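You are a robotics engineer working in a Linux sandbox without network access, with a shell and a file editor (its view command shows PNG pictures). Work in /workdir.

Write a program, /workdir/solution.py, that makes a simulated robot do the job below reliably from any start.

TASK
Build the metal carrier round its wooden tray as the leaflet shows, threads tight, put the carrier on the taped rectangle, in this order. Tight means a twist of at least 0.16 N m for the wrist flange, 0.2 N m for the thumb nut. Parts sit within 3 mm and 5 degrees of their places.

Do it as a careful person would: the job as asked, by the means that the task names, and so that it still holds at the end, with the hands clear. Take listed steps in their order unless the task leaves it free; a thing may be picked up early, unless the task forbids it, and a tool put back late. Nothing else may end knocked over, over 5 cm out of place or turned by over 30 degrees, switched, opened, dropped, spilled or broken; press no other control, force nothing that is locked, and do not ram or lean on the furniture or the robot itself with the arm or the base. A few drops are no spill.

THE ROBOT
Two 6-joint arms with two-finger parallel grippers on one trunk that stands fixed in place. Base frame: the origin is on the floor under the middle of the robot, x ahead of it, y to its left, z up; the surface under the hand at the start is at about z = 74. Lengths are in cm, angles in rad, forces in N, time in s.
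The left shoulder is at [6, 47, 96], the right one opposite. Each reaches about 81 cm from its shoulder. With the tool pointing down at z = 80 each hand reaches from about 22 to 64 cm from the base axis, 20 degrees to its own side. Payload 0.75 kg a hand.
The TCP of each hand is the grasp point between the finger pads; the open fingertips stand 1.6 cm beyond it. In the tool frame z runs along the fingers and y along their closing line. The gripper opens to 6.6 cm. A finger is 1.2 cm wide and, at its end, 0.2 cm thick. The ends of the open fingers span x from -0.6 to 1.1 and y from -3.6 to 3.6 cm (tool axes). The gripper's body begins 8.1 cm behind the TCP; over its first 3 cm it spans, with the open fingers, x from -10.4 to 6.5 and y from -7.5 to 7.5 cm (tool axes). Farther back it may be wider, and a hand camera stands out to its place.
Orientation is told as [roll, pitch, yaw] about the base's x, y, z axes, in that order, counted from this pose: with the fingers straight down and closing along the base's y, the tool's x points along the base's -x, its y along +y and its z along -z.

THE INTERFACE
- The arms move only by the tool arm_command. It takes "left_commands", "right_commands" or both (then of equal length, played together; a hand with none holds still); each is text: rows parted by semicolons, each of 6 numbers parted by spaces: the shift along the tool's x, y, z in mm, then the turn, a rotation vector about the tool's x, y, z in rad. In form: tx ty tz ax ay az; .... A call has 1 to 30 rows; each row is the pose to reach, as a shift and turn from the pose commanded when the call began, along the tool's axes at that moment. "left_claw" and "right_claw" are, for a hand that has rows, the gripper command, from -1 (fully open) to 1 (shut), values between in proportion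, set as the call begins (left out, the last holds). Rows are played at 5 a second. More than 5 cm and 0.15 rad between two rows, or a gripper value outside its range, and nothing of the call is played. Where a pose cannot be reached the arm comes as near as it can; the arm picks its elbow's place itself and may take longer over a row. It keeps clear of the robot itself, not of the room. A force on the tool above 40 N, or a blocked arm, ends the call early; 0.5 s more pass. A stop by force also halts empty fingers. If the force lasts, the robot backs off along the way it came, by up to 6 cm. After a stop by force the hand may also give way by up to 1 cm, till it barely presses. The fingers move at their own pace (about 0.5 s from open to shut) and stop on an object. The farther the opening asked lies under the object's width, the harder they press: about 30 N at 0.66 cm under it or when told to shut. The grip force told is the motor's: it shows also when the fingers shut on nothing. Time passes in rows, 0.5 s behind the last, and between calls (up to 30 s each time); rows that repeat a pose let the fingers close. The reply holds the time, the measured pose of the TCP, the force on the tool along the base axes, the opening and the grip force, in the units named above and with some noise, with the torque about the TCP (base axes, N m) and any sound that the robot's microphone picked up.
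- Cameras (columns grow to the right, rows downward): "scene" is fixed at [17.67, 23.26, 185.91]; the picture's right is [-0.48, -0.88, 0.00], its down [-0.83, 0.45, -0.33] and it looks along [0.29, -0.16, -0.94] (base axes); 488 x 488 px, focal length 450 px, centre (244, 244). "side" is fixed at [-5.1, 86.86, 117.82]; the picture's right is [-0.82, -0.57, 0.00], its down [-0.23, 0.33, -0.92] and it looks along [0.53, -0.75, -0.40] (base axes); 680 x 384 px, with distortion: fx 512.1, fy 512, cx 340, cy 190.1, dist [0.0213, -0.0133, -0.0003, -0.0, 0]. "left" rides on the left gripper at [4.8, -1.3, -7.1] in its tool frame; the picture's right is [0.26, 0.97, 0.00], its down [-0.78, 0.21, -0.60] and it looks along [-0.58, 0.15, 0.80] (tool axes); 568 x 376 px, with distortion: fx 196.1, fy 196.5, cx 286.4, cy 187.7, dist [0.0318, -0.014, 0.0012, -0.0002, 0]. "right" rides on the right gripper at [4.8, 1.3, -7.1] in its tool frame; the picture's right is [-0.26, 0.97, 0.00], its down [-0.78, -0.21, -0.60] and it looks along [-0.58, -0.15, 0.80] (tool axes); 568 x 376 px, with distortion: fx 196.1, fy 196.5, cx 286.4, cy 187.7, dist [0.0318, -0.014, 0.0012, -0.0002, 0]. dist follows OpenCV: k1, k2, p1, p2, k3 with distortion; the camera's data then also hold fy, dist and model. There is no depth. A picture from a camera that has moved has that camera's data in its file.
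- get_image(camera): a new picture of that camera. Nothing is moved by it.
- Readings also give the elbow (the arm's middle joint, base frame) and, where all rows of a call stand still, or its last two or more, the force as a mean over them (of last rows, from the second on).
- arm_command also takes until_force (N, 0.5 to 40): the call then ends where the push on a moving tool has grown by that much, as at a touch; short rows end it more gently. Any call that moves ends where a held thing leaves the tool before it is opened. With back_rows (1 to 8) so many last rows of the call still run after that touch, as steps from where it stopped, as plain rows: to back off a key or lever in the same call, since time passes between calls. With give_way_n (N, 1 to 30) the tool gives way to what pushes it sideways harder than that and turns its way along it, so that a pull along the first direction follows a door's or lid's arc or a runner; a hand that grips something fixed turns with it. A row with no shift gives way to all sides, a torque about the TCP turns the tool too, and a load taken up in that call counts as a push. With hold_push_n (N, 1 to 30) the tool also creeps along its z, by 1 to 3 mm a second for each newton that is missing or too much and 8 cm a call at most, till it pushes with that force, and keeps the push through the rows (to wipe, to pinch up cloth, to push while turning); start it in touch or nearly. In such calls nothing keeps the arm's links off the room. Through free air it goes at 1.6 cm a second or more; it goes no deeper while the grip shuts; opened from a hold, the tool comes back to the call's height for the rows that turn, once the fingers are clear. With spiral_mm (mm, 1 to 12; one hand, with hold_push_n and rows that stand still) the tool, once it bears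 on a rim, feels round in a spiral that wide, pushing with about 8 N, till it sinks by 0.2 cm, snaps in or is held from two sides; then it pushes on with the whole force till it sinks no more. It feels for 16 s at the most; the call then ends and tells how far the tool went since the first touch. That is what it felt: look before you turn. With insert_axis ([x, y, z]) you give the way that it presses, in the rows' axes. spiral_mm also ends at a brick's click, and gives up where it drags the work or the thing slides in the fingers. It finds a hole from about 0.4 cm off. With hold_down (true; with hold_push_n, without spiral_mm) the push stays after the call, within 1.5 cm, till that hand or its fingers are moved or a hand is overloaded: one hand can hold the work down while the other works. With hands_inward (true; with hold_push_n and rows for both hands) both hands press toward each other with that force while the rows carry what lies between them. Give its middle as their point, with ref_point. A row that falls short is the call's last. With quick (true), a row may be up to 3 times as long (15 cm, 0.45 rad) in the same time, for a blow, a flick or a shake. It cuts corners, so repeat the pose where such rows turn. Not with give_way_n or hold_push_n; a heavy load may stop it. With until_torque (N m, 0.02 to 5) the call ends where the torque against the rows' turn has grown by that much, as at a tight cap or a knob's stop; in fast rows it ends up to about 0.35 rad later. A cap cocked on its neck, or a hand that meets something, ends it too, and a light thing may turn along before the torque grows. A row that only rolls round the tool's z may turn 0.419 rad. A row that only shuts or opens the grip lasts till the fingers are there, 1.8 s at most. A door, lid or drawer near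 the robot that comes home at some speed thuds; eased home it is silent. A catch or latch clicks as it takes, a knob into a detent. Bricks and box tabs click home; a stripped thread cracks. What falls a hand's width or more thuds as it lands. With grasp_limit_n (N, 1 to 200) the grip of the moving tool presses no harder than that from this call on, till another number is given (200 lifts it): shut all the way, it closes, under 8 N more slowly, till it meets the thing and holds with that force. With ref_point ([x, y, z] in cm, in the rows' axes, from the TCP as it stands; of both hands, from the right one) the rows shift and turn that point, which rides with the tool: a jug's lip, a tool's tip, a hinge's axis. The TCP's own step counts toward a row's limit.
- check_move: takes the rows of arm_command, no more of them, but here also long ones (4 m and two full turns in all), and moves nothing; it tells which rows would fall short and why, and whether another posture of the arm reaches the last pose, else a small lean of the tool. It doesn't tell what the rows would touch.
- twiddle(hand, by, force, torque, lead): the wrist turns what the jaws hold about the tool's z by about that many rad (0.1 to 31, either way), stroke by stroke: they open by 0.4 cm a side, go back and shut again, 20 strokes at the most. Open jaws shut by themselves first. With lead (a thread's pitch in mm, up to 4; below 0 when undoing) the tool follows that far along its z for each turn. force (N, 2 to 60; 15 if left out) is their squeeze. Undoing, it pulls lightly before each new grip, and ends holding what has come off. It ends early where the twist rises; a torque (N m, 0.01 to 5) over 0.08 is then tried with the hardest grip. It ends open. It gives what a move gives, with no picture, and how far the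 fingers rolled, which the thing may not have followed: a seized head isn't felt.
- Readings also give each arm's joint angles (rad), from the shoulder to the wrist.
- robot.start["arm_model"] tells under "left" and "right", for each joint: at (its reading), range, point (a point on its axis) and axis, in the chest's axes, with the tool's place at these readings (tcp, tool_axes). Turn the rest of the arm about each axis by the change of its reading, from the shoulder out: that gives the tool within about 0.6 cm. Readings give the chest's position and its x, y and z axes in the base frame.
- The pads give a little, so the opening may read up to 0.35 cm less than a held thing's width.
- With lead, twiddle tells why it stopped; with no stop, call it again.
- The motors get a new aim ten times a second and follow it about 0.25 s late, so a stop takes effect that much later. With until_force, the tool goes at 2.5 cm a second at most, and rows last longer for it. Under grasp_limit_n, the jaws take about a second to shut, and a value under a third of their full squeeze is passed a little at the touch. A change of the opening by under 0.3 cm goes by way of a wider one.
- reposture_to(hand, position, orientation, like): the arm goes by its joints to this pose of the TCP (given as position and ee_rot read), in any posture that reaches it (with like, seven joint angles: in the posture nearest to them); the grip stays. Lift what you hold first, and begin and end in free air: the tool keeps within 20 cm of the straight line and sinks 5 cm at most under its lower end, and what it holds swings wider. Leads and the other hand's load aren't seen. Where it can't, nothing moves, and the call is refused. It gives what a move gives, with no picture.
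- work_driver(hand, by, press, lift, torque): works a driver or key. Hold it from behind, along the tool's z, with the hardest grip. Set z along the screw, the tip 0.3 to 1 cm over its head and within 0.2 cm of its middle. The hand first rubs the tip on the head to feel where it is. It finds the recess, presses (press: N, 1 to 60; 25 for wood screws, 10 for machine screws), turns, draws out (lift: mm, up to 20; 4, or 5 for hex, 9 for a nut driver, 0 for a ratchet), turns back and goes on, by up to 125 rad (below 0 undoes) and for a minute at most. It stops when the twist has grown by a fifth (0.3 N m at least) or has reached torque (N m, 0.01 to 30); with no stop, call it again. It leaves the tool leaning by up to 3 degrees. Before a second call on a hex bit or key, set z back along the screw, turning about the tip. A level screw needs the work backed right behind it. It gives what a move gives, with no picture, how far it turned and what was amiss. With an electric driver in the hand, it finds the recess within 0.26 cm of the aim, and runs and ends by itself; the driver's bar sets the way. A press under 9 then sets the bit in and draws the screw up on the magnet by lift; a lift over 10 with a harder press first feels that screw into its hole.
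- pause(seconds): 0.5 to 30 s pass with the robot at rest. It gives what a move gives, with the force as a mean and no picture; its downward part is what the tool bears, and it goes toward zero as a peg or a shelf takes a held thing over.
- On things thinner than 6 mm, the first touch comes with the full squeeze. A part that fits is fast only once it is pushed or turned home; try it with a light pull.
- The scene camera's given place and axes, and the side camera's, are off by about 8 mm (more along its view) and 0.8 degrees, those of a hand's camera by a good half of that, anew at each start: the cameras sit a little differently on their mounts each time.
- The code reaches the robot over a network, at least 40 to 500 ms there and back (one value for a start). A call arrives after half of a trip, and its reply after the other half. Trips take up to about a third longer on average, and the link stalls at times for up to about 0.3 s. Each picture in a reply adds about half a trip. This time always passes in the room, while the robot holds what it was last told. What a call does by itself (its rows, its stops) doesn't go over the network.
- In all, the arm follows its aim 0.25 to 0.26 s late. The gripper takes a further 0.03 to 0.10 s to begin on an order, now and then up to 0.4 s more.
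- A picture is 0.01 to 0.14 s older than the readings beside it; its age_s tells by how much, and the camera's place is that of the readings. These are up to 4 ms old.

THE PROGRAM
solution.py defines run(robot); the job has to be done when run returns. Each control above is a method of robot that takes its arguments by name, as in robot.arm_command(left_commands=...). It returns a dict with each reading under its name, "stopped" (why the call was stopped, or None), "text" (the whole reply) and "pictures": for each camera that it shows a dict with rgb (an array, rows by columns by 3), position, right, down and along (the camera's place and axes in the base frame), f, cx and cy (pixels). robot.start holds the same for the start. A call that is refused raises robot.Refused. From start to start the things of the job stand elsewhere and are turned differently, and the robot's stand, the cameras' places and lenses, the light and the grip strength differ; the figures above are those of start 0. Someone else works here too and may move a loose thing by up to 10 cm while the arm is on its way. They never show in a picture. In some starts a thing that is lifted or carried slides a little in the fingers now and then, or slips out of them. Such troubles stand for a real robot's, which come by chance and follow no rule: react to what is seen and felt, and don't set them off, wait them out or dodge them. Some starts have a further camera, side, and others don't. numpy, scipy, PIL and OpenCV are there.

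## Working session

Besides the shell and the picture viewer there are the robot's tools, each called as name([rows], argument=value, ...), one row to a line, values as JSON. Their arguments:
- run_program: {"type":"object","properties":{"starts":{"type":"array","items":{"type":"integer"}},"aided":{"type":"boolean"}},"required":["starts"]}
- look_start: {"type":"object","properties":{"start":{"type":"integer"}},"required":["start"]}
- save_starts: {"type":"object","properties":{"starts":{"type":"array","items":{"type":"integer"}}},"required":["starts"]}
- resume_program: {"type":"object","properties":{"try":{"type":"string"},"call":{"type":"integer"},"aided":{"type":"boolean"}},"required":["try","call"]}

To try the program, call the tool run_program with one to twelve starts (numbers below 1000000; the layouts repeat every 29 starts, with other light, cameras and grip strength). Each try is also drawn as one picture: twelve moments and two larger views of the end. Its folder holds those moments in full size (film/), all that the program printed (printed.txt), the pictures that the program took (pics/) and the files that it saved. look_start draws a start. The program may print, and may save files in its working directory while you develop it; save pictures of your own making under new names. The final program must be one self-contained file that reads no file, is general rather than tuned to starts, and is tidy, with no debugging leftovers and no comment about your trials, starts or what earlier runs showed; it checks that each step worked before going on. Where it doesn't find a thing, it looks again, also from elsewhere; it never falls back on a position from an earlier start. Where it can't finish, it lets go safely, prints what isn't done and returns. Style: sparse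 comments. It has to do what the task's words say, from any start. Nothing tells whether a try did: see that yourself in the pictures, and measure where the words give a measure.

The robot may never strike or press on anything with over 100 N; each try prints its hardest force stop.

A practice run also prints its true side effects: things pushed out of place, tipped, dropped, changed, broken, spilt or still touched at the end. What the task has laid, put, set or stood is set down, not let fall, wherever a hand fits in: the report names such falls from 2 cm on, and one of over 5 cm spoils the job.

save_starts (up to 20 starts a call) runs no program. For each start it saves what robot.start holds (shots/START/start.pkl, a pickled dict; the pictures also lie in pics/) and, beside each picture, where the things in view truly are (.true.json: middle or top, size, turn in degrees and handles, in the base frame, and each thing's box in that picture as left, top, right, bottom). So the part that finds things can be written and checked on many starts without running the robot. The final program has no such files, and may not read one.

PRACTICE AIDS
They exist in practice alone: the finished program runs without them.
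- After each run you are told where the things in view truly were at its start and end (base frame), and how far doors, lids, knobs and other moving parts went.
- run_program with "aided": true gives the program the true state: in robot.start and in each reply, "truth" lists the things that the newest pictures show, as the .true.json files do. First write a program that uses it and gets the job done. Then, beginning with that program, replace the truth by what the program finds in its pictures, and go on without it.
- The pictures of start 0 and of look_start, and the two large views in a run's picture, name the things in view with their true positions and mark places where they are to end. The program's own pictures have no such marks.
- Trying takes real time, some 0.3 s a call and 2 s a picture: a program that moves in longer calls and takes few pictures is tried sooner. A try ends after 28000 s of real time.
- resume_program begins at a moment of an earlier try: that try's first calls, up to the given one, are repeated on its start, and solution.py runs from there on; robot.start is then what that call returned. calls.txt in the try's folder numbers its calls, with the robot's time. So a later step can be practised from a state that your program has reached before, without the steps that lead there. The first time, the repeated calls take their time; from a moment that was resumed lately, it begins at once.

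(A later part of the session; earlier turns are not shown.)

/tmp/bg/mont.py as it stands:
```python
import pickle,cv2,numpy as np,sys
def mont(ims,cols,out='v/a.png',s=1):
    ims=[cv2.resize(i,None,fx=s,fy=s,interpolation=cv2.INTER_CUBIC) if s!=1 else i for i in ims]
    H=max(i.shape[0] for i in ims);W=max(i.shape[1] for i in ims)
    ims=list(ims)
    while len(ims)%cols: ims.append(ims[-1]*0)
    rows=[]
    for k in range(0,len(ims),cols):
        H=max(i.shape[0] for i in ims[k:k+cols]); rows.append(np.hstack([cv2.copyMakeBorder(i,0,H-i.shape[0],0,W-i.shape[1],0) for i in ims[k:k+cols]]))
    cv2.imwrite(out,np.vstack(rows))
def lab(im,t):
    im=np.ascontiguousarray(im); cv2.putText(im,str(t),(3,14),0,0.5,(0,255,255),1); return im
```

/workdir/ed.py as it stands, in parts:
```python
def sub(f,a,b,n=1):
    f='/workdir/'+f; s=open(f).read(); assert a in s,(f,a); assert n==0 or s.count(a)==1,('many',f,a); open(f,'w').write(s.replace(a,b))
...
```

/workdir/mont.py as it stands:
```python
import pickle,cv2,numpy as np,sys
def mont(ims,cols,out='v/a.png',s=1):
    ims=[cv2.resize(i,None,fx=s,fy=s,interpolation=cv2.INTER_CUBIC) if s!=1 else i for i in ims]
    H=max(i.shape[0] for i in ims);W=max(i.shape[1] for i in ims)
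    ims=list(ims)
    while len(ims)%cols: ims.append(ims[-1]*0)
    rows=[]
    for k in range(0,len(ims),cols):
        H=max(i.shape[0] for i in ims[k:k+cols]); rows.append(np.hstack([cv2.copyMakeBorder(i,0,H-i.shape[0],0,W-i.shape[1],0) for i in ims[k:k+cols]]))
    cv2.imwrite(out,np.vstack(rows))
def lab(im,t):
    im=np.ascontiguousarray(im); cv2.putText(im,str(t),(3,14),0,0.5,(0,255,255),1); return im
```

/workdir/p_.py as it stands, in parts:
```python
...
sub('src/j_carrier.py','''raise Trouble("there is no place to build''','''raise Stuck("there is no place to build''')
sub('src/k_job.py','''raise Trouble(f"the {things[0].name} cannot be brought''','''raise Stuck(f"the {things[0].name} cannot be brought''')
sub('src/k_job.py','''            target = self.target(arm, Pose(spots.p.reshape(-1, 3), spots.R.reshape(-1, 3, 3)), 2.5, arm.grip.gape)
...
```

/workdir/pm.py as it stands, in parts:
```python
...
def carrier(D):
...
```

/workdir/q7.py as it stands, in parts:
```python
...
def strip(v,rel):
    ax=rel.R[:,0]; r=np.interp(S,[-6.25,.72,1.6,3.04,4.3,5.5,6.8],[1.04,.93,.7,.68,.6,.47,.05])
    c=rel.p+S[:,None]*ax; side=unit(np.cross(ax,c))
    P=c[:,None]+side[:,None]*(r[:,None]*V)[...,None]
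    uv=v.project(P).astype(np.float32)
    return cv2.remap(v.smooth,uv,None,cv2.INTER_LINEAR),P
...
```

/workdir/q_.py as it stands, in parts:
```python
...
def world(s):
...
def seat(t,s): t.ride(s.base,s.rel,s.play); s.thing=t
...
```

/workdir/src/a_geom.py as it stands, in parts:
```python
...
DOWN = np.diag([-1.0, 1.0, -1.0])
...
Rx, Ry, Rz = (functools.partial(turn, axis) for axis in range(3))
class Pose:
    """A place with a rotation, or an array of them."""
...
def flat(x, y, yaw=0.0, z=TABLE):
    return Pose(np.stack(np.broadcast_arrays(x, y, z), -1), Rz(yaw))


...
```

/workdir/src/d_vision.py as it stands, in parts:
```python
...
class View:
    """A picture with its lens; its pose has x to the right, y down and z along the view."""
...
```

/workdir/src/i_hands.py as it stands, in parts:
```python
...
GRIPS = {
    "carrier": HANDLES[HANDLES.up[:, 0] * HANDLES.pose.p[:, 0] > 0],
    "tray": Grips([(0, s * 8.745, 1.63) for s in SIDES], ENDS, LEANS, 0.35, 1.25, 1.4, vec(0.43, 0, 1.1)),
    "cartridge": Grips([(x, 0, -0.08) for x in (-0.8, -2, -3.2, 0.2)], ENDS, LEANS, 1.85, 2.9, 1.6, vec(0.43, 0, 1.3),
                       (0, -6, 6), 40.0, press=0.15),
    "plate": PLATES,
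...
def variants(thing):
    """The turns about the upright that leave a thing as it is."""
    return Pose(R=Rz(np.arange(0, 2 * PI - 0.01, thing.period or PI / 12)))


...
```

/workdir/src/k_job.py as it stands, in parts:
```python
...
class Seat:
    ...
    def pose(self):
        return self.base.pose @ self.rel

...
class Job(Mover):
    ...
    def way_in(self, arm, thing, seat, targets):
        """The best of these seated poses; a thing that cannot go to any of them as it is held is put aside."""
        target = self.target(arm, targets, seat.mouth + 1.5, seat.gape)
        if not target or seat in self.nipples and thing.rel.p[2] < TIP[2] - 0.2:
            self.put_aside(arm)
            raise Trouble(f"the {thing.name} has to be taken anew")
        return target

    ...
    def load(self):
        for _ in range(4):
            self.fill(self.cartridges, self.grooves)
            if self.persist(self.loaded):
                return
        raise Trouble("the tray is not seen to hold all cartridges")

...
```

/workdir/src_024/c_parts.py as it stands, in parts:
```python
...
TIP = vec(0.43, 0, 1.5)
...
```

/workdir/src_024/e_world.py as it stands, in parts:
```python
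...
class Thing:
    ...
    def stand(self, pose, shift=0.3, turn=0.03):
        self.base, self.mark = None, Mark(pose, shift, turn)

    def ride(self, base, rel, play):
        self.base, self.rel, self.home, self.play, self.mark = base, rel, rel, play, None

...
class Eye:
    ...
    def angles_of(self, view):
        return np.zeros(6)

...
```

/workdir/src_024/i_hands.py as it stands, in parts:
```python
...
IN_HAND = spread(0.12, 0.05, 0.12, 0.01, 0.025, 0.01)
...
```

```bash
cd /workdir; python - <<'E'
import cv2
from mont import *
mont([lab(cv2.resize(cv2.imread(f'runs/024_start{s}/film/'+sorted(__import__('os').listdir(f'runs/024_start{s}/film'))[-1])[:,96:416],None,fx=2.5,fy=2.5,interpolation=cv2.INTER_CUBIC),s) for s in (102,109)],2,'v/a.png')
import glob
for s in (102,109): print(sorted(glob.glob(f'runs/024_start{s}/pics/*.png'),key=lambda f:int(f.split('/')[-1].split('_')[0]))[-1])
mont([lab(cv2.imread(sorted(glob.glob(f'runs/024_start{s}/pics/*.png'),key=lambda f:int(f.split('/')[-1].split('_')[0]))[-1])[:300,130:440],s) for s in (102,109)],2,'v/a.png',2.2)
E
```

```text
runs/024_start102/pics/1190_right.png
runs/024_start109/pics/1516_right.png
```

View /workdir/v/a.png

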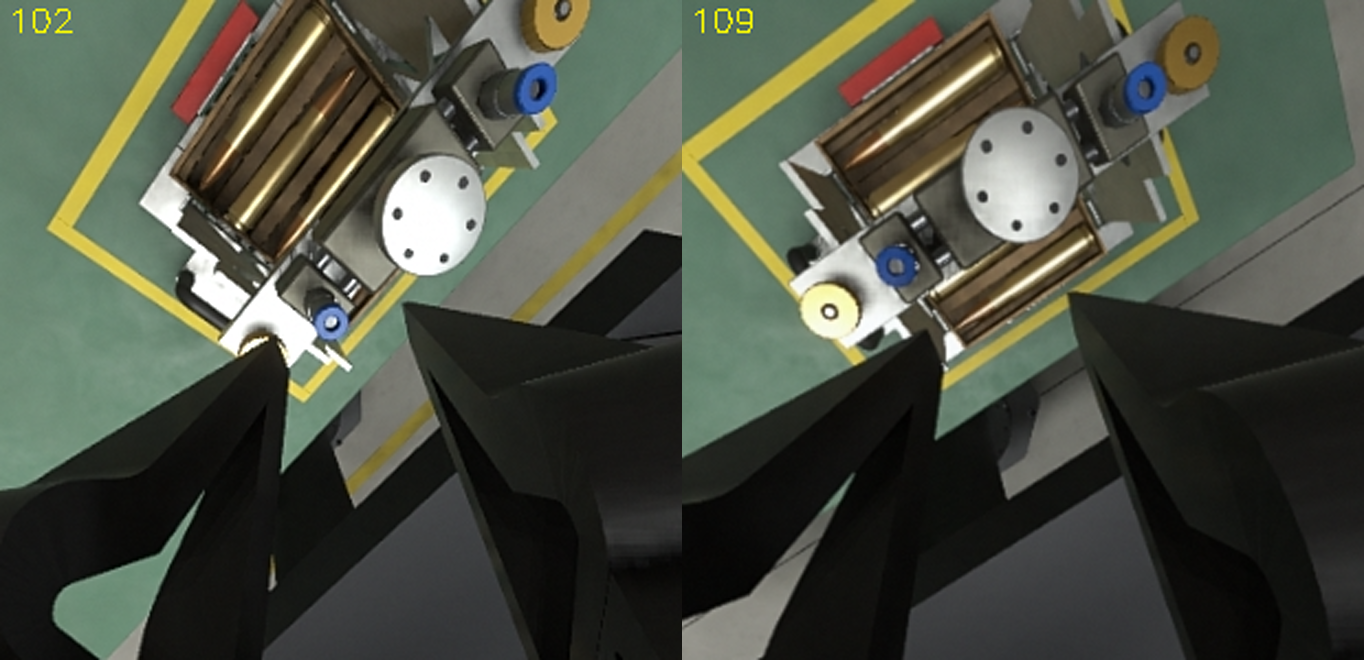

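```bash
cd /workdir; python - <<'E'
import re
def rd(f): return {int(l.split()[0]):l.strip() for l in open(f) if l[0].isdigit()}
a,b=rd('dry_all_024.txt'),rd('dry_all.txt')
n=lambda l: sum(':' in w for w in l.split()[7:])
print(sum(map(n,a.values())),sum(map(n,b.values())),[(s,n(b[s])-n(a[s])) for s in sorted(b) if n(a[s])!=n(b[s])])
E
cat > r_.py <<'E'
from q_ import *
B=world(101); B.carrier.stand(flat(34.3,18.5,np.radians(-109))@Pose((0,.7,0))); seat(B.tray,B.tray_seat)
for ts,ss in ((B.cartridges,B.grooves),(B.plates,B.slots),([B.head],[B.head_seat]),(B.nuts,B.rods),([B.flange],[B.stud])):
    for t,s in zip(ts,ss): seat(t,s)
a=B.left; t=B.couplers[0]; a.grip=GRIPS['coupler'][0]; a.width=1.43
j=json.load(open('runs/024_start101/pics/897_left.json')); j['rgb']=np.zeros((376,568,3),np.uint8); a.angles_of(View(j))
B.set_down=lambda arm,T: print('set down',T.p)
for z,tilt in ((0,-22),(.45,-22),(1.,12),(1.35,-5),(.5,35)):
    t.ride(a,Pose((.35,0,z),Ry(-np.radians(tilt))@DOWN),IN_HAND); t0=time.time()
    try: B.way_in(a,t,B.nipples[0],B.nipples[0].pose@variants(t))
    except Trouble as e: print(z,tilt,e,'%.1fs'%(time.time()-t0))
print(TIP)
E
python r_.py
```

```text
647 650 [(5, -1), (13, 1), (19, 1), (23, 1), (24, 1)]
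set down [36.8 -3.5 75.2]
0 -22 the coupler has to be taken anew 3.3s
set down [36.8 -3.5 74.8]
0.45 -22 the coupler has to be taken anew 2.4s
set down [44.8 36.5 74.4]
1.0 12 the coupler has to be taken anew 1.4s
set down [26.8 52.5 74.8]
0.5 35 the coupler has to be taken anew 2.1s
[0.43 0.   1.5 ]
```

```bash
cd /workdir; python - <<'E'
from ed import *
sub('src/k_job.py','thing.rel.p[2] < TIP[2] - 0.2:','thing.rel.p[2] < TIP[2]:')
E
python dry.py 20 | cut -c1-200; python build.py; awk 'length>130{print FILENAME": "FNR}' solution.py; python -m pyflakes solution.py 2>&1 | head; grep -n "say(\|pickle\|open(" solution.py | head; cp solution.py final_026.py; rm -rf src_026; cp -r src src_026
```

```text
20 cpu 16 t 737 maxs 58.3 | L:tray/15(0) | L:coup/-40(2) L:nut(0) L:carr(1) | S2(41,20,-104) L:cart(0) L:cart(0) L:cart/-15(0) L:cart(0) L:cart(0) | L:plat/15(1) L:plat/30(2) | R:head/-45(13) L:head/-
3038 lines
python3.13: No module named pyflakes
```

run_program(starts=[112,113,114,115,116,117,118,119,120,121,122,123])

```text
start 112: the program ran to its end; ended at 1691 s after 1023 calls; force stops 0; side effects: none; picture: runs/026_start112/film.png
truly, at the start (base frame, cm): carrier middle [49.1, 1.2, 82.9], turned -8.0 degrees; short wooden tray middle [41.8, 25.0, 75.1], turned 2.0 degrees; inert cartridge middle [33.7, 46.2, 75.4], turned 5.0 degrees; inert cartridge middle [37.0, 46.4, 75.4], turned 5.0 degrees; inert cartridge middle [40.4, 46.6, 75.4], turned 5.0 degrees; inert cartridge middle [43.8, 46.7, 75.4], turned 5.0 degrees; inert cartridge middle [47.2, 46.9, 75.4], turned 5.0 degrees; pierced side plate middle [54.3, 36.3, 82.5], turned 6.0 degrees; pierced side plate middle [59.3, 36.9, 82.5], turned 6.0 degrees; air cylinder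 head middle [57.2, -41.3, 76.3], turned 29.0 degrees; thumb nut middle [30.1, 11.7, 74.7], turned 36.0 degrees; thumb nut middle [30.7, 0.7, 74.7], turned -39.0 degrees; wrist flange middle [58.7, 53.0, 75.8], turned -98.0 degrees; blue air coupler middle [63.4, 24.5, 75.4], turned 168.0 degrees; blue air coupler middle [29.7, 32.4, 75.4], turned -111.0 degrees; taped rectangle top [42.5, -28.5, 74.0], turned -90.0 degrees
truly, at the end (base frame, cm): carrier middle [42.3, -28.5, 82.9], turned -90.0 degrees; short wooden tray middle [43.2, -28.5, 75.5], turned 90.0 degrees; inert cartridge middle [43.1, -28.6, 75.7], turned 11.0 degrees; inert cartridge middle [49.9, -28.6, 75.7], turned 4.0 degrees; inert cartridge middle [36.4, -28.7, 75.7], turned 3.0 degrees; inert cartridge middle [46.7, -28.5, 75.7], turned -178.0 degrees; inert cartridge middle [39.8, -28.6, 75.7], turned -179.0 degrees; pierced side plate middle [43.0, -20.5, 81.9], turned 90.0 degrees; pierced side plate middle [43.1, -36.6, 81.9], turned 90.0 degrees; air cylinder head middle [43.0, -28.5, 91.7], turned 90.0 degrees; thumb nut middle [43.0, -18.8, 90.9], turned 28.0 degrees; thumb nut middle [43.1, -38.2, 90.9], turned -55.0 degrees; wrist flange middle [43.0, -28.5, 94.6], turned -177.0 degrees; blue air coupler middle [43.0, -34.0, 94.1], turned 6.0 degrees; blue air coupler middle [43.0, -23.0, 94.1], turned 127.0 degrees; taped rectangle top [42.5, -28.5, 74.0], turned -90.0 degrees
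The carrier is built and stands on the rectangle.

start 113: the program ran to its end; ended at 1801 s after 897 calls; force stops 0; side effects: none; picture: runs/026_start113/film.png
truly, at the start (base frame, cm): carrier middle [46.1, -5.9, 82.9], turned -133.0 degrees; short wooden tray middle [34.6, 21.3, 75.1], turned -94.0 degrees; inert cartridge middle [28.0, 41.1, 75.4], turned 18.0 degrees; inert cartridge middle [31.3, 42.0, 75.4], turned 18.0 degrees; inert cartridge middle [34.6, 42.8, 75.4], turned 18.0 degrees; inert cartridge middle [37.9, 43.7, 75.4], turned 18.0 degrees; inert cartridge middle [41.2, 44.6, 75.4], turned 18.0 degrees; pierced side plate middle [49.5, 33.8, 82.5], turned -4.0 degrees; pierced side plate middle [54.4, 33.4, 82.5], turned -4.0 degrees; air cylinder head middle [51.7, -45.2, 76.3], turned 140.0 degrees; thumb nut middle [65.8, 7.3, 74.7], turned 78.0 degrees; thumb nut middle [23.0, -25.7, 74.7], turned 157.0 degrees; wrist flange middle [55.8, 19.5, 75.8], turned -164.0 degrees; blue air coupler middle [63.2, 28.9, 75.4], turned 71.0 degrees; blue air coupler middle [26.5, 3.0, 75.4], turned 97.0 degrees; taped rectangle top [37.5, -33.5, 74.0], turned -90.0 degrees
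truly, at the end (base frame, cm): carrier middle [37.5, -33.5, 82.9], turned -90.0 degrees; short wooden tray middle [38.3, -33.3, 75.5], turned 90.0 degrees; inert cartridge middle [31.5, -33.1, 75.7], turned 3.0 degrees; inert cartridge middle [38.5, -33.1, 75.7], turned 172.0 degrees; inert cartridge middle [45.0, -33.2, 75.7], turned 3.0 degrees; inert cartridge middle [35.2, -33.1, 75.7], turned -180.0 degrees; inert cartridge middle [41.9, -33.2, 75.7], turned -179.0 degrees; pierced side plate middle [38.2, -25.4, 81.9], turned 90.0 degrees; pierced side plate middle [38.1, -41.5, 81.9], turned -90.0 degrees; air cylinder head middle [38.1, -33.5, 91.7], turned -90.0 degrees; thumb nut middle [38.2, -23.8, 90.9], turned 86.0 degrees; thumb nut middle [38.1, -43.2, 90.9], turned -79.0 degrees; wrist flange middle [38.1, -33.6, 94.6], turned 60.0 degrees; blue air coupler middle [38.1, -39.1, 94.1], turned -21.0 degrees; blue air coupler middle [38.1, -28.1, 94.1], turned -79.0 degrees; taped rectangle top [37.5, -33.5, 74.0], turned -90.0 degrees
The carrier is built and stands on the rectangle.

start 114: the program ran to its end; ended at 1649 s after 829 calls; force stops 0; side effects: none; picture: runs/026_start114/film.png
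truly, at the start (base frame, cm): carrier middle [39.7, -5.5, 82.9], turned -85.0 degrees; short wooden tray middle [34.3, 21.4, 75.1], turned -95.0 degrees; inert cartridge middle [27.1, 44.1, 75.4], turned 4.0 degrees; inert cartridge middle [30.5, 44.2, 75.4], turned 4.0 degrees; inert cartridge middle [33.9, 44.3, 75.4], turned 4.0 degrees; inert cartridge middle [37.3, 44.4, 75.4], turned 4.0 degrees; inert cartridge middle [40.7, 44.5, 75.4], turned 4.0 degrees; pierced side plate middle [50.2, 32.6, 82.5], turned 21.0 degrees; pierced side plate middle [54.9, 34.4, 82.5], turned 21.0 degrees; air cylinder head middle [56.6, -41.7, 76.3], turned 12.0 degrees; thumb nut middle [23.3, 5.9, 74.7], turned 174.0 degrees; thumb nut middle [49.8, -26.7, 74.7], turned -179.0 degrees; wrist flange middle [60.3, -13.2, 75.8], turned 44.0 degrees; blue air coupler middle [61.5, -6.2, 75.4], turned -17.0 degrees; blue air coupler middle [67.0, 35.8, 75.4], turned -65.0 degrees; taped rectangle top [37.5, -33.5, 74.0], turned -90.0 degrees
truly, at the end (base frame, cm): carrier middle [37.5, -33.4, 82.9], turned -90.0 degrees; short wooden tray middle [38.3, -33.3, 75.5], turned 90.0 degrees; inert cartridge middle [38.3, -33.4, 75.7], turned 45.0 degrees; inert cartridge middle [45.1, -33.3, 75.7], turned 143.0 degrees; inert cartridge middle [31.6, -33.3, 75.7], turned 2.0 degrees; inert cartridge middle [34.9, -33.4, 75.7], turned -178.0 degrees; inert cartridge middle [42.0, -33.4, 75.7], turned -180.0 degrees; pierced side plate middle [38.2, -25.3, 81.9], turned -90.0 degrees; pierced side plate middle [38.1, -41.5, 81.9], turned 90.0 degrees; air cylinder head middle [38.2, -33.4, 91.7], turned -90.0 degrees; thumb nut middle [38.2, -23.7, 90.9], turned 16.0 degrees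; thumb nut middle [38.2, -43.1, 90.9], turned -118.0 degrees; wrist flange middle [38.2, -33.4, 94.6], turned -34.0 degrees; blue air coupler middle [38.2, -38.9, 94.1], turned 16.0 degrees; blue air coupler middle [38.1, -27.9, 94.1], turned 85.0 degrees; taped rectangle top [37.5, -33.5, 74.0], turned -90.0 degrees
The carrier is built and stands on the rectangle.

start 115: the program ran to its end; ended at 1812 s after 919 calls; force stops 0; side effects: none; picture: runs/026_start115/film.png
truly, at the start (base frame, cm): carrier middle [35.4, -0.6, 82.9], turned -93.0 degrees; short wooden tray middle [34.8, 22.6, 75.1], turned -90.0 degrees; inert cartridge middle [29.7, 41.2, 75.4], turned -1.0 degrees; inert cartridge middle [33.1, 41.0, 75.4], turned -1.0 degrees; inert cartridge middle [36.5, 40.8, 75.4], turned -1.0 degrees; inert cartridge middle [39.9, 40.6, 75.4], turned -1.0 degrees; inert cartridge middle [43.3, 40.4, 75.4], turned -1.0 degrees; pierced side plate middle [50.5, 26.5, 82.5], turned -1.0 degrees; pierced side plate middle [55.5, 26.4, 82.5], turned -1.0 degrees; air cylinder head middle [62.7, -43.1, 76.3], turned 84.0 degrees; thumb nut middle [39.7, -21.7, 74.7], turned 91.0 degrees; thumb nut middle [32.3, -20.3, 74.7], turned 93.0 degrees; wrist flange middle [75.8, 35.0, 75.8], turned -51.0 degrees; blue air coupler middle [63.1, 31.7, 75.4], turned 76.0 degrees; blue air coupler middle [66.1, 21.1, 75.4], turned 25.0 degrees; taped rectangle top [37.5, -33.5, 74.0], turned -90.0 degrees
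truly, at the end (base frame, cm): carrier middle [37.4, -33.4, 82.9], turned -90.0 degrees; short wooden tray middle [38.2, -33.3, 75.5], turned -90.0 degrees; inert cartridge middle [38.5, -33.2, 75.7], turned 178.0 degrees; inert cartridge middle [45.3, -33.2, 75.7], turned 177.0 degrees; inert cartridge middle [31.6, -33.3, 75.7], turned 5.0 degrees; inert cartridge middle [34.9, -33.4, 75.7], turned -176.0 degrees; inert cartridge middle [41.9, -33.3, 75.7], turned -179.0 degrees; pierced side plate middle [38.0, -25.3, 81.9], turned -90.0 degrees; pierced side plate middle [38.1, -41.5, 81.9], turned 90.0 degrees; air cylinder head middle [38.1, -33.4, 91.7], turned 91.0 degrees; thumb nut middle [38.2, -43.1, 90.9], turned 111.0 degrees; thumb nut middle [38.0, -23.7, 90.9], turned -96.0 degrees; wrist flange middle [38.1, -33.4, 94.6], turned 101.0 degrees; blue air coupler middle [38.0, -27.9, 94.1], turned 144.0 degrees; blue air coupler middle [38.2, -38.9, 94.1], turned 51.0 degrees; taped rectangle top [37.5, -33.5, 74.0], turned -90.0 degrees
The carrier is built and stands on the rectangle.

start 116: the program ran to its end; ended at 1560 s after 849 calls; force stops 0; side effects: none; picture: runs/026_start116/film.png
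truly, at the start (base frame, cm): carrier middle [54.1, -7.6, 82.9], turned -179.0 degrees; short wooden tray middle [44.3, 31.0, 75.1], turned -81.0 degrees; inert cartridge middle [37.3, 48.4, 75.4], turned 9.0 degrees; inert cartridge middle [40.7, 48.8, 75.4], turned 9.0 degrees; inert cartridge middle [44.1, 49.2, 75.4], turned 9.0 degrees; inert cartridge middle [47.5, 49.6, 75.4], turned 9.0 degrees; inert cartridge middle [50.8, 50.0, 75.4], turned 9.0 degrees; pierced side plate middle [60.0, 34.4, 82.5], turned -1.0 degrees; pierced side plate middle [65.0, 34.4, 82.5], turned -1.0 degrees; air cylinder head middle [62.8, -31.5, 76.3], turned 17.0 degrees; thumb nut middle [46.8, 6.9, 74.7], turned -142.0 degrees; thumb nut middle [54.6, 9.2, 74.7], turned -163.0 degrees; wrist flange middle [63.7, 46.6, 75.8], turned 170.0 degrees; blue air coupler middle [75.8, 36.5, 75.4], turned 75.0 degrees; blue air coupler middle [54.9, 16.5, 75.4], turned -84.0 degrees; taped rectangle top [47.5, -28.5, 74.0], turned -90.0 degrees
truly, at the end (base frame, cm): carrier middle [47.3, -28.6, 82.9], turned -91.0 degrees; short wooden tray middle [48.1, -28.4, 75.5], turned -91.0 degrees; inert cartridge middle [41.3, -28.4, 75.7], turned 1.0 degrees; inert cartridge middle [54.9, -28.4, 75.7], turned 175.0 degrees; inert cartridge middle [51.8, -28.4, 75.7], turned 180.0 degrees; inert cartridge middle [44.8, -28.4, 75.7], turned -178.0 degrees; inert cartridge middle [48.2, -28.3, 75.7], turned 9.0 degrees; pierced side plate middle [48.1, -20.5, 81.9], turned -91.0 degrees; pierced side plate middle [47.9, -36.6, 81.9], turned -91.0 degrees; air cylinder head middle [48.0, -28.6, 91.7], turned 89.0 degrees; thumb nut middle [48.1, -18.9, 90.9], turned -68.0 degrees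; thumb nut middle [47.8, -38.3, 90.9], turned -113.0 degrees; wrist flange middle [48.0, -28.6, 94.6], turned 160.0 degrees; blue air coupler middle [47.9, -34.1, 94.1], turned -86.0 degrees; blue air coupler middle [48.1, -23.1, 94.1], turned -81.0 degrees; taped rectangle top [47.5, -28.5, 74.0], turned -90.0 degrees
The carrier is built and stands on the rectangle.

start 117: the program ran to its end; ended at 2055 s after 1056 calls; force stops 0; side effects: none; picture: runs/026_start117/film.png
truly, at the start (base frame, cm): carrier middle [53.2, 1.7, 82.9], turned 6.0 degrees; short wooden tray middle [40.0, 26.4, 75.1], turned 119.0 degrees; inert cartridge middle [32.6, 46.5, 75.4], turned 6.0 degrees; inert cartridge middle [36.0, 46.7, 75.4], turned 6.0 degrees; inert cartridge middle [39.4, 46.9, 75.4], turned 6.0 degrees; inert cartridge middle [42.8, 47.1, 75.4], turned 6.0 degrees; inert cartridge middle [46.2, 47.3, 75.4], turned 6.0 degrees; pierced side plate middle [66.1, 43.6, 82.5], turned -32.0 degrees; pierced side plate middle [70.4, 41.0, 82.5], turned -32.0 degrees; air cylinder head middle [57.1, -28.7, 76.3], turned 133.0 degrees; thumb nut middle [31.6, -5.7, 74.7], turned 73.0 degrees; thumb nut middle [33.7, -26.1, 74.7], turned -73.0 degrees; wrist flange middle [61.7, 23.8, 75.8], turned -106.0 degrees; blue air coupler middle [66.0, 18.2, 75.4], turned -174.0 degrees; blue air coupler middle [55.1, 31.7, 75.4], turned -58.0 degrees; taped rectangle top [42.5, -28.5, 74.0], turned -90.0 degrees
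truly, at the end (base frame, cm): carrier middle [42.3, -28.4, 82.9], turned 90.0 degrees; short wooden tray middle [41.4, -28.3, 75.5], turned 90.0 degrees; inert cartridge middle [41.6, -28.3, 75.7], turned -176.0 degrees; inert cartridge middle [48.2, -28.1, 75.7], turned -176.0 degrees; inert cartridge middle [45.1, -28.3, 75.7], turned 177.0 degrees; inert cartridge middle [34.9, -28.1, 75.7], turned -178.0 degrees; inert cartridge middle [38.1, -28.2, 75.7], turned 0.0 degrees; pierced side plate middle [41.5, -36.5, 81.9], turned -90.0 degrees; pierced side plate middle [41.6, -20.3, 81.9], turned -90.0 degrees; air cylinder head middle [41.6, -28.4, 91.7], turned -90.0 degrees; thumb nut middle [41.5, -38.1, 90.9], turned 78.0 degrees; thumb nut middle [41.6, -18.7, 90.9], turned -68.0 degrees; wrist flange middle [41.6, -28.4, 94.6], turned -50.0 degrees; blue air coupler middle [41.6, -22.9, 94.1], turned -10.0 degrees; blue air coupler middle [41.6, -33.9, 94.1], turned 129.0 degrees; taped rectangle top [42.5, -28.5, 74.0], turned -90.0 degrees
The carrier is built and stands on the rectangle.

start 118: the program ran to its end; ended at 1470 s after 800 calls; force stops 0; side effects: none; picture: runs/026_start118/film.png
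truly, at the start (base frame, cm): carrier middle [48.6, 1.0, 82.9], turned -96.0 degrees; short wooden tray middle [39.7, 27.0, 75.1], turned -80.0 degrees; inert cartridge middle [34.1, 47.7, 75.4], turned 3.0 degrees; inert cartridge middle [37.5, 47.8, 75.4], turned 3.0 degrees; inert cartridge middle [40.9, 47.8, 75.4], turned 3.0 degrees; inert cartridge middle [44.3, 47.8, 75.4], turned 3.0 degrees; inert cartridge middle [47.7, 47.8, 75.4], turned 3.0 degrees; pierced side plate middle [55.0, 41.6, 82.5], turned 5.0 degrees; pierced side plate middle [60.0, 42.0, 82.5], turned 5.0 degrees; air cylinder head middle [61.6, -37.0, 76.3], turned 64.0 degrees; thumb nut middle [31.2, 6.7, 74.7], turned 127.0 degrees; thumb nut middle [48.9, -22.5, 74.7], turned -116.0 degrees; wrist flange middle [65.4, 15.6, 75.8], turned -71.0 degrees; blue air coupler middle [55.1, 29.7, 75.4], turned 150.0 degrees; blue air coupler middle [63.7, -1.7, 75.4], turned -78.0 degrees; taped rectangle top [42.5, -28.5, 74.0], turned -90.0 degrees
truly, at the end (base frame, cm): carrier middle [42.4, -28.5, 82.9], turned -89.0 degrees; short wooden tray middle [43.2, -28.4, 75.5], turned 90.0 degrees; inert cartridge middle [43.5, -28.2, 75.7], turned 4.0 degrees; inert cartridge middle [49.9, -28.3, 75.7], turned 1.0 degrees; inert cartridge middle [46.5, -28.4, 75.7], turned -177.0 degrees; inert cartridge middle [39.8, -28.6, 75.7], turned -176.0 degrees; inert cartridge middle [36.6, -28.5, 75.7], turned 3.0 degrees; pierced side plate middle [43.0, -20.4, 81.9], turned -89.0 degrees; pierced side plate middle [43.1, -36.6, 81.9], turned 91.0 degrees; air cylinder head middle [43.1, -28.5, 91.7], turned 90.0 degrees; thumb nut middle [43.0, -18.8, 90.9], turned 111.0 degrees;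 thumb nut middle [43.2, -38.2, 90.9], turned -97.0 degrees; wrist flange middle [43.1, -28.5, 94.6], turned 44.0 degrees; blue air coupler middle [43.1, -23.0, 94.1], turned 149.0 degrees; blue air coupler middle [43.2, -34.0, 94.1], turned -51.0 degrees; taped rectangle top [42.5, -28.5, 74.0], turned -90.0 degrees
The carrier is built and stands on the rectangle.

start 119: the program ran to its end; ended at 1644 s after 932 calls; force stops 0; side effects: none; picture: runs/026_start119/film.png
truly, at the start (base frame, cm): carrier middle [41.9, -7.1, 82.9], turned 176.0 degrees; short wooden tray middle [39.5, 21.4, 75.1], turned -86.0 degrees; inert cartridge middle [30.0, 40.7, 75.4], turned 6.0 degrees; inert cartridge middle [33.4, 40.8, 75.4], turned 6.0 degrees; inert cartridge middle [36.8, 41.0, 75.4], turned 6.0 degrees; inert cartridge middle [40.1, 41.2, 75.4], turned 6.0 degrees; inert cartridge middle [43.5, 41.4, 75.4], turned 6.0 degrees; pierced side plate middle [53.2, 32.8, 82.5], turned 7.0 degrees; pierced side plate middle [58.2, 33.4, 82.5], turned 7.0 degrees; air cylinder head middle [47.5, -31.7, 76.3], turned 18.0 degrees; thumb nut middle [38.9, 8.7, 74.7], turned -54.0 degrees; thumb nut middle [61.2, -5.9, 74.7], turned -82.0 degrees; wrist flange middle [74.7, 32.9, 75.8], turned -74.0 degrees; blue air coupler middle [64.4, 18.8, 75.4], turned -118.0 degrees; blue air coupler middle [62.8, -30.8, 75.4], turned -32.0 degrees; taped rectangle top [42.5, -38.5, 74.0], turned -90.0 degrees
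truly, at the end (base frame, cm): carrier middle [42.6, -38.5, 82.9], turned -89.0 degrees; short wooden tray middle [43.4, -38.3, 75.5], turned -89.0 degrees; inert cartridge middle [43.3, -38.2, 75.7], turned 3.0 degrees; inert cartridge middle [50.4, -38.1, 75.7], turned 178.0 degrees; inert cartridge middle [36.7, -38.2, 75.7], turned 4.0 degrees; inert cartridge middle [39.8, -38.2, 75.7], turned -177.0 degrees; inert cartridge middle [47.1, -38.1, 75.7], turned -179.0 degrees; pierced side plate middle [43.2, -30.4, 81.9], turned -89.0 degrees; pierced side plate middle [43.4, -46.6, 81.9], turned 91.0 degrees; air cylinder head middle [43.3, -38.5, 91.7], turned 91.0 degrees; thumb nut middle [43.2, -28.8, 90.9], turned -35.0 degrees; thumb nut middle [43.4, -48.2, 90.9], turned 166.0 degrees; wrist flange middle [43.3, -38.5, 94.6], turned -152.0 degrees; blue air coupler middle [43.3, -33.0, 94.1], turned 159.0 degrees; blue air coupler middle [43.4, -44.0, 94.1], turned 113.0 degrees; taped rectangle top [42.5, -38.5, 74.0], turned -90.0 degrees
The carrier is built and stands on the rectangle.

start 120: the program ran to its end; ended at 1737 s after 868 calls; force stops 0; side effects: none; picture: runs/026_start120/film.png
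truly, at the start (base frame, cm): carrier middle [46.8, 5.0, 82.9], turned -90.0 degrees; short wooden tray middle [42.4, 30.8, 75.1], turned -81.0 degrees; inert cartridge middle [35.0, 49.1, 75.4], turned 10.0 degrees; inert cartridge middle [38.3, 49.6, 75.4], turned 10.0 degrees; inert cartridge middle [41.7, 50.0, 75.4], turned 10.0 degrees; inert cartridge middle [45.1, 50.5, 75.4], turned 10.0 degrees; inert cartridge middle [48.4, 51.0, 75.4], turned 10.0 degrees; pierced side plate middle [59.7, 43.3, 82.5], turned 12.0 degrees; pierced side plate middle [64.6, 44.4, 82.5], turned 12.0 degrees; air cylinder head middle [31.3, -5.1, 76.3], turned 89.0 degrees; thumb nut middle [60.6, 14.0, 74.7], turned -1.0 degrees; thumb nut middle [46.6, -21.5, 74.7], turned -11.0 degrees; wrist flange middle [65.9, 19.9, 75.8], turned 46.0 degrees; blue air coupler middle [60.3, 28.1, 75.4], turned 130.0 degrees; blue air coupler middle [62.1, -15.5, 75.4], turned -102.0 degrees; taped rectangle top [42.5, -28.5, 74.0], turned -90.0 degrees
truly, at the end (base frame, cm): carrier middle [42.4, -28.4, 82.9], turned -90.0 degrees; short wooden tray middle [43.2, -28.3, 75.5], turned -90.0 degrees; inert cartridge middle [50.1, -28.0, 75.7], turned 135.0 degrees; inert cartridge middle [39.8, -28.1, 75.7], turned -177.0 degrees; inert cartridge middle [46.8, -28.1, 75.7], turned -178.0 degrees; inert cartridge middle [36.5, -28.2, 75.7], turned 3.0 degrees; inert cartridge middle [43.4, -28.1, 75.7], turned 8.0 degrees; pierced side plate middle [43.0, -20.3, 81.9], turned -90.0 degrees; pierced side plate middle [43.2, -36.5, 81.9], turned 91.0 degrees; air cylinder head middle [43.1, -28.5, 91.7], turned -89.0 degrees; thumb nut middle [43.0, -18.7, 90.9], turned 21.0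 degrees; thumb nut middle [43.2, -38.1, 90.9], turned 21.0 degrees; wrist flange middle [43.1, -28.5, 94.6], turned -178.0 degrees; blue air coupler middle [43.0, -23.0, 94.1], turned -98.0 degrees; blue air coupler middle [43.1, -34.0, 94.1], turned 35.0 degrees; taped rectangle top [42.5, -28.5, 74.0], turned -90.0 degrees
The carrier is built and stands on the rectangle.

start 121: the program ran to its end; ended at 1600 s after 926 calls; force stops 0; side effects: none; picture: runs/026_start121/film.png
truly, at the start (base frame, cm): carrier middle [54.9, -4.8, 82.9], turned -173.0 degrees; short wooden tray middle [44.7, 30.4, 75.1], turned -95.0 degrees; inert cartridge middle [38.8, 50.7, 75.4], turned -9.0 degrees; inert cartridge middle [42.1, 50.0, 75.4], turned -9.0 degrees; inert cartridge middle [45.4, 49.3, 75.4], turned -9.0 degrees; inert cartridge middle [48.8, 48.6, 75.4], turned -9.0 degrees; inert cartridge middle [52.1, 47.8, 75.4], turned -9.0 degrees; pierced side plate middle [59.2, 44.5, 82.5], turned 4.0 degrees; pierced side plate middle [64.2, 44.8, 82.5], turned 4.0 degrees; air cylinder head middle [64.1, -32.4, 76.3], turned 32.0 degrees; thumb nut middle [36.6, 1.2, 74.7], turned 133.0 degrees; thumb nut middle [45.5, -25.1, 74.7], turned -144.0 degrees; wrist flange middle [44.9, 14.0, 75.8], turned 95.0 degrees; blue air coupler middle [64.7, 30.3, 75.4], turned 160.0 degrees; blue air coupler middle [65.4, 16.1, 75.4], turned -89.0 degrees; taped rectangle top [47.5, -28.5, 74.0], turned -90.0 degrees
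truly, at the end (base frame, cm): carrier middle [47.5, -28.5, 82.9], turned -90.0 degrees; short wooden tray middle [48.4, -28.4, 75.5], turned -90.0 degrees; inert cartridge middle [41.6, -28.1, 75.7], turned 3.0 degrees; inert cartridge middle [51.9, -28.2, 75.7], turned -178.0 degrees; inert cartridge middle [45.3, -28.2, 75.7], turned -180.0 degrees; inert cartridge middle [48.6, -28.2, 75.7], turned 177.0 degrees; inert cartridge middle [55.0, -28.2, 75.7], turned 2.0 degrees; pierced side plate middle [48.2, -20.4, 81.9], turned -90.0 degrees; pierced side plate middle [48.2, -36.8, 81.9], turned -90.0 degrees; air cylinder head middle [48.2, -28.6, 91.7], turned -91.0 degrees; thumb nut middle [48.3, -18.8, 90.9], turned -22.0 degrees; thumb nut middle [48.2, -38.2, 90.9], turned -105.0 degrees; wrist flange middle [48.2, -28.6, 94.6], turned 68.0 degrees; blue air coupler middle [48.2, -34.1, 94.1], turned 81.0 degrees; blue air coupler middle [48.3, -23.1, 94.1], turned -43.0 degrees; taped rectangle top [47.5, -28.5, 74.0], turned -90.0 degrees
The carrier is built and stands on the rectangle.

start 122: the program ran to its end; ended at 1913 s after 964 calls; force stops 0; side effects: none; picture: runs/026_start122/film.png
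truly, at the start (base frame, cm): carrier middle [42.9, -10.8, 82.9], turned 93.0 degrees; short wooden tray middle [34.5, 14.0, 75.1], turned -90.0 degrees; inert cartridge middle [30.7, 32.7, 75.4], turned -1.0 degrees; inert cartridge middle [34.1, 32.5, 75.4], turned -1.0 degrees; inert cartridge middle [37.5, 32.3, 75.4], turned -1.0 degrees; inert cartridge middle [40.9, 32.1, 75.4], turned -1.0 degrees; inert cartridge middle [44.3, 31.9, 75.4], turned -1.0 degrees; pierced side plate middle [57.3, 27.1, 82.5], turned 14.0 degrees; pierced side plate middle [62.2, 28.3, 82.5], turned 14.0 degrees; air cylinder head middle [53.8, -43.6, 76.3], turned 117.0 degrees; thumb nut middle [25.3, 3.2, 74.7], turned 166.0 degrees; thumb nut middle [33.8, -32.5, 74.7], turned 84.0 degrees; wrist flange middle [52.5, 10.4, 75.8], turned -4.0 degrees; blue air coupler middle [59.3, -12.4, 75.4], turned 153.0 degrees; blue air coupler middle [29.2, -6.7, 75.4], turned 3.0 degrees; taped rectangle top [37.5, -43.5, 74.0], turned -90.0 degrees
truly, at the end (base frame, cm): carrier middle [37.5, -43.4, 82.9], turned 91.0 degrees; short wooden tray middle [36.7, -43.3, 75.5], turned -90.0 degrees; inert cartridge middle [36.9, -43.1, 75.7], turned -177.0 degrees; inert cartridge middle [43.8, -43.1, 75.7], turned -177.0 degrees; inert cartridge middle [40.4, -43.2, 75.7], turned 165.0 degrees; inert cartridge middle [29.9, -43.1, 75.7], turned -127.0 degrees; inert cartridge middle [33.4, -43.1, 75.7], turned 3.0 degrees; pierced side plate middle [36.9, -51.4, 81.9], turned 91.0 degrees; pierced side plate middle [36.7, -35.3, 81.9], turned 91.0 degrees; air cylinder head middle [36.7, -43.3, 91.7], turned -89.0 degrees; thumb nut middle [36.9, -53.1, 90.9], turned -31.0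 degrees; thumb nut middle [36.7, -33.7, 90.9], turned 62.0 degrees; wrist flange middle [36.7, -43.3, 94.6], turned 21.0 degrees; blue air coupler middle [36.7, -37.8, 94.1], turned -22.0 degrees; blue air coupler middle [36.8, -48.8, 94.1], turned 115.0 degrees; taped rectangle top [37.5, -43.5, 74.0], turned -90.0 degrees
The carrier is built and stands on the rectangle.

start 123: the program ran to its end; ended at 1627 s after 918 calls; force stops 0; side effects: none; picture: runs/026_start123/film.png
truly, at the start (base frame, cm): carrier middle [47.6, -7.2, 82.9], turned -8.0 degrees; short wooden tray middle [38.9, 18.9, 75.1], turned -81.0 degrees; inert cartridge middle [32.4, 40.0, 75.4], turned -2.0 degrees; inert cartridge middle [35.8, 39.7, 75.4], turned -2.0 degrees; inert cartridge middle [39.1, 39.4, 75.4], turned -2.0 degrees; inert cartridge middle [42.5, 39.1, 75.4], turned -2.0 degrees; inert cartridge middle [45.9, 38.8, 75.4], turned -2.0 degrees; pierced side plate middle [54.2, 30.9, 82.5], turned -1.0 degrees; pierced side plate middle [59.2, 30.7, 82.5], turned -1.0 degrees; air cylinder head middle [71.7, -37.2, 76.3], turned 19.0 degrees; thumb nut middle [27.8, -5.6, 74.7], turned 83.0 degrees; thumb nut middle [46.3, -37.7, 74.7], turned -99.0 degrees; wrist flange middle [53.1, 13.2, 75.8], turned -158.0 degrees; blue air coupler middle [59.8, 16.5, 75.4], turned -7.0 degrees; blue air coupler middle [64.5, 8.4, 75.4], turned -31.0 degrees; taped rectangle top [42.5, -38.5, 74.0], turned -90.0 degrees
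truly, at the end (base frame, cm): carrier middle [42.5, -38.6, 82.9], turned 89.0 degrees; short wooden tray middle [41.8, -38.4, 75.5], turned -91.0 degrees; inert cartridge middle [42.1, -38.2, 75.7], turned 180.0 degrees; inert cartridge middle [48.7, -38.3, 75.7], turned -178.0 degrees; inert cartridge middle [45.4, -38.3, 75.7], turned 8.0 degrees; inert cartridge middle [38.7, -38.2, 75.7], turned 2.0 degrees; inert cartridge middle [34.9, -38.2, 75.7], turned -4.0 degrees; pierced side plate middle [41.8, -46.6, 81.9], turned -91.0 degrees; pierced side plate middle [41.9, -30.5, 81.9], turned 89.0 degrees; air cylinder head middle [41.8, -38.6, 91.7], turned 89.0 degrees; thumb nut middle [41.7, -48.3, 90.9], turned -92.0 degrees; thumb nut middle [41.9, -28.9, 90.9], turned 152.0 degrees; wrist flange middle [41.8, -38.6, 94.6], turned -78.0 degrees; blue air coupler middle [41.8, -33.1, 94.1], turned -57.0 degrees; blue air coupler middle [41.7, -44.1, 94.1], turned 175.0 degrees; taped rectangle top [42.5, -38.5, 74.0], turned -90.0 degrees
The carrier is built and stands on the rectangle.
```

```bash
cd /workdir; cmp solution.py final_026.py && echo same; cat > r_.py <<'E'
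from dev import *
def pics(s):
    return sorted(glob.glob(f'runs/026_start{s}/pics/*.json'),key=lambda f:int(f.split('/')[-1].split('_')[0]))
def view(f):
    j=json.load(open(f)); j['rgb']=cv2.imread(f[:-4]+'png')[:,:,::-1].copy(); return View(j)
ims=[]
for s in range(112,124):
    fs=[f for f in pics(s) if 'scene' not in f and 'side' not in f]; J=[json.load(open(f)) for f in fs]; P=np.array([j['position'] for j in J]); 
    low=[i for i in range(len(fs)) if 'left' in fs[i] and P[i,2]<90.5]
    # the tray check follows the last low left-hand picture of the run of cartridge placings
    runs=[i for k,i in enumerate(low[:-1]) if low[k+1]-i>12 and k>20]
    i=(runs[0] if runs else low[-1])+1
    while P[i,2]<91 or ('right' in fs[i] and 'left' in fs[i+1] and P[i+1,2]<90.5): i+=1
    ims.append(lab(cv2.imread(fs[i][:-4]+'png')[0:260,130:440],f'{s} {fs[i].split("/")[-1][:-5]}'))
mont(ims,4,'v/a.png',1.5)
mont([lab(cv2.imread(pics(s)[-1][:-4]+'png')[0:260,130:440],s) for s in range(112,124)],4,'v/b.png',1.5)
E
python r_.py
```

```text
same
```

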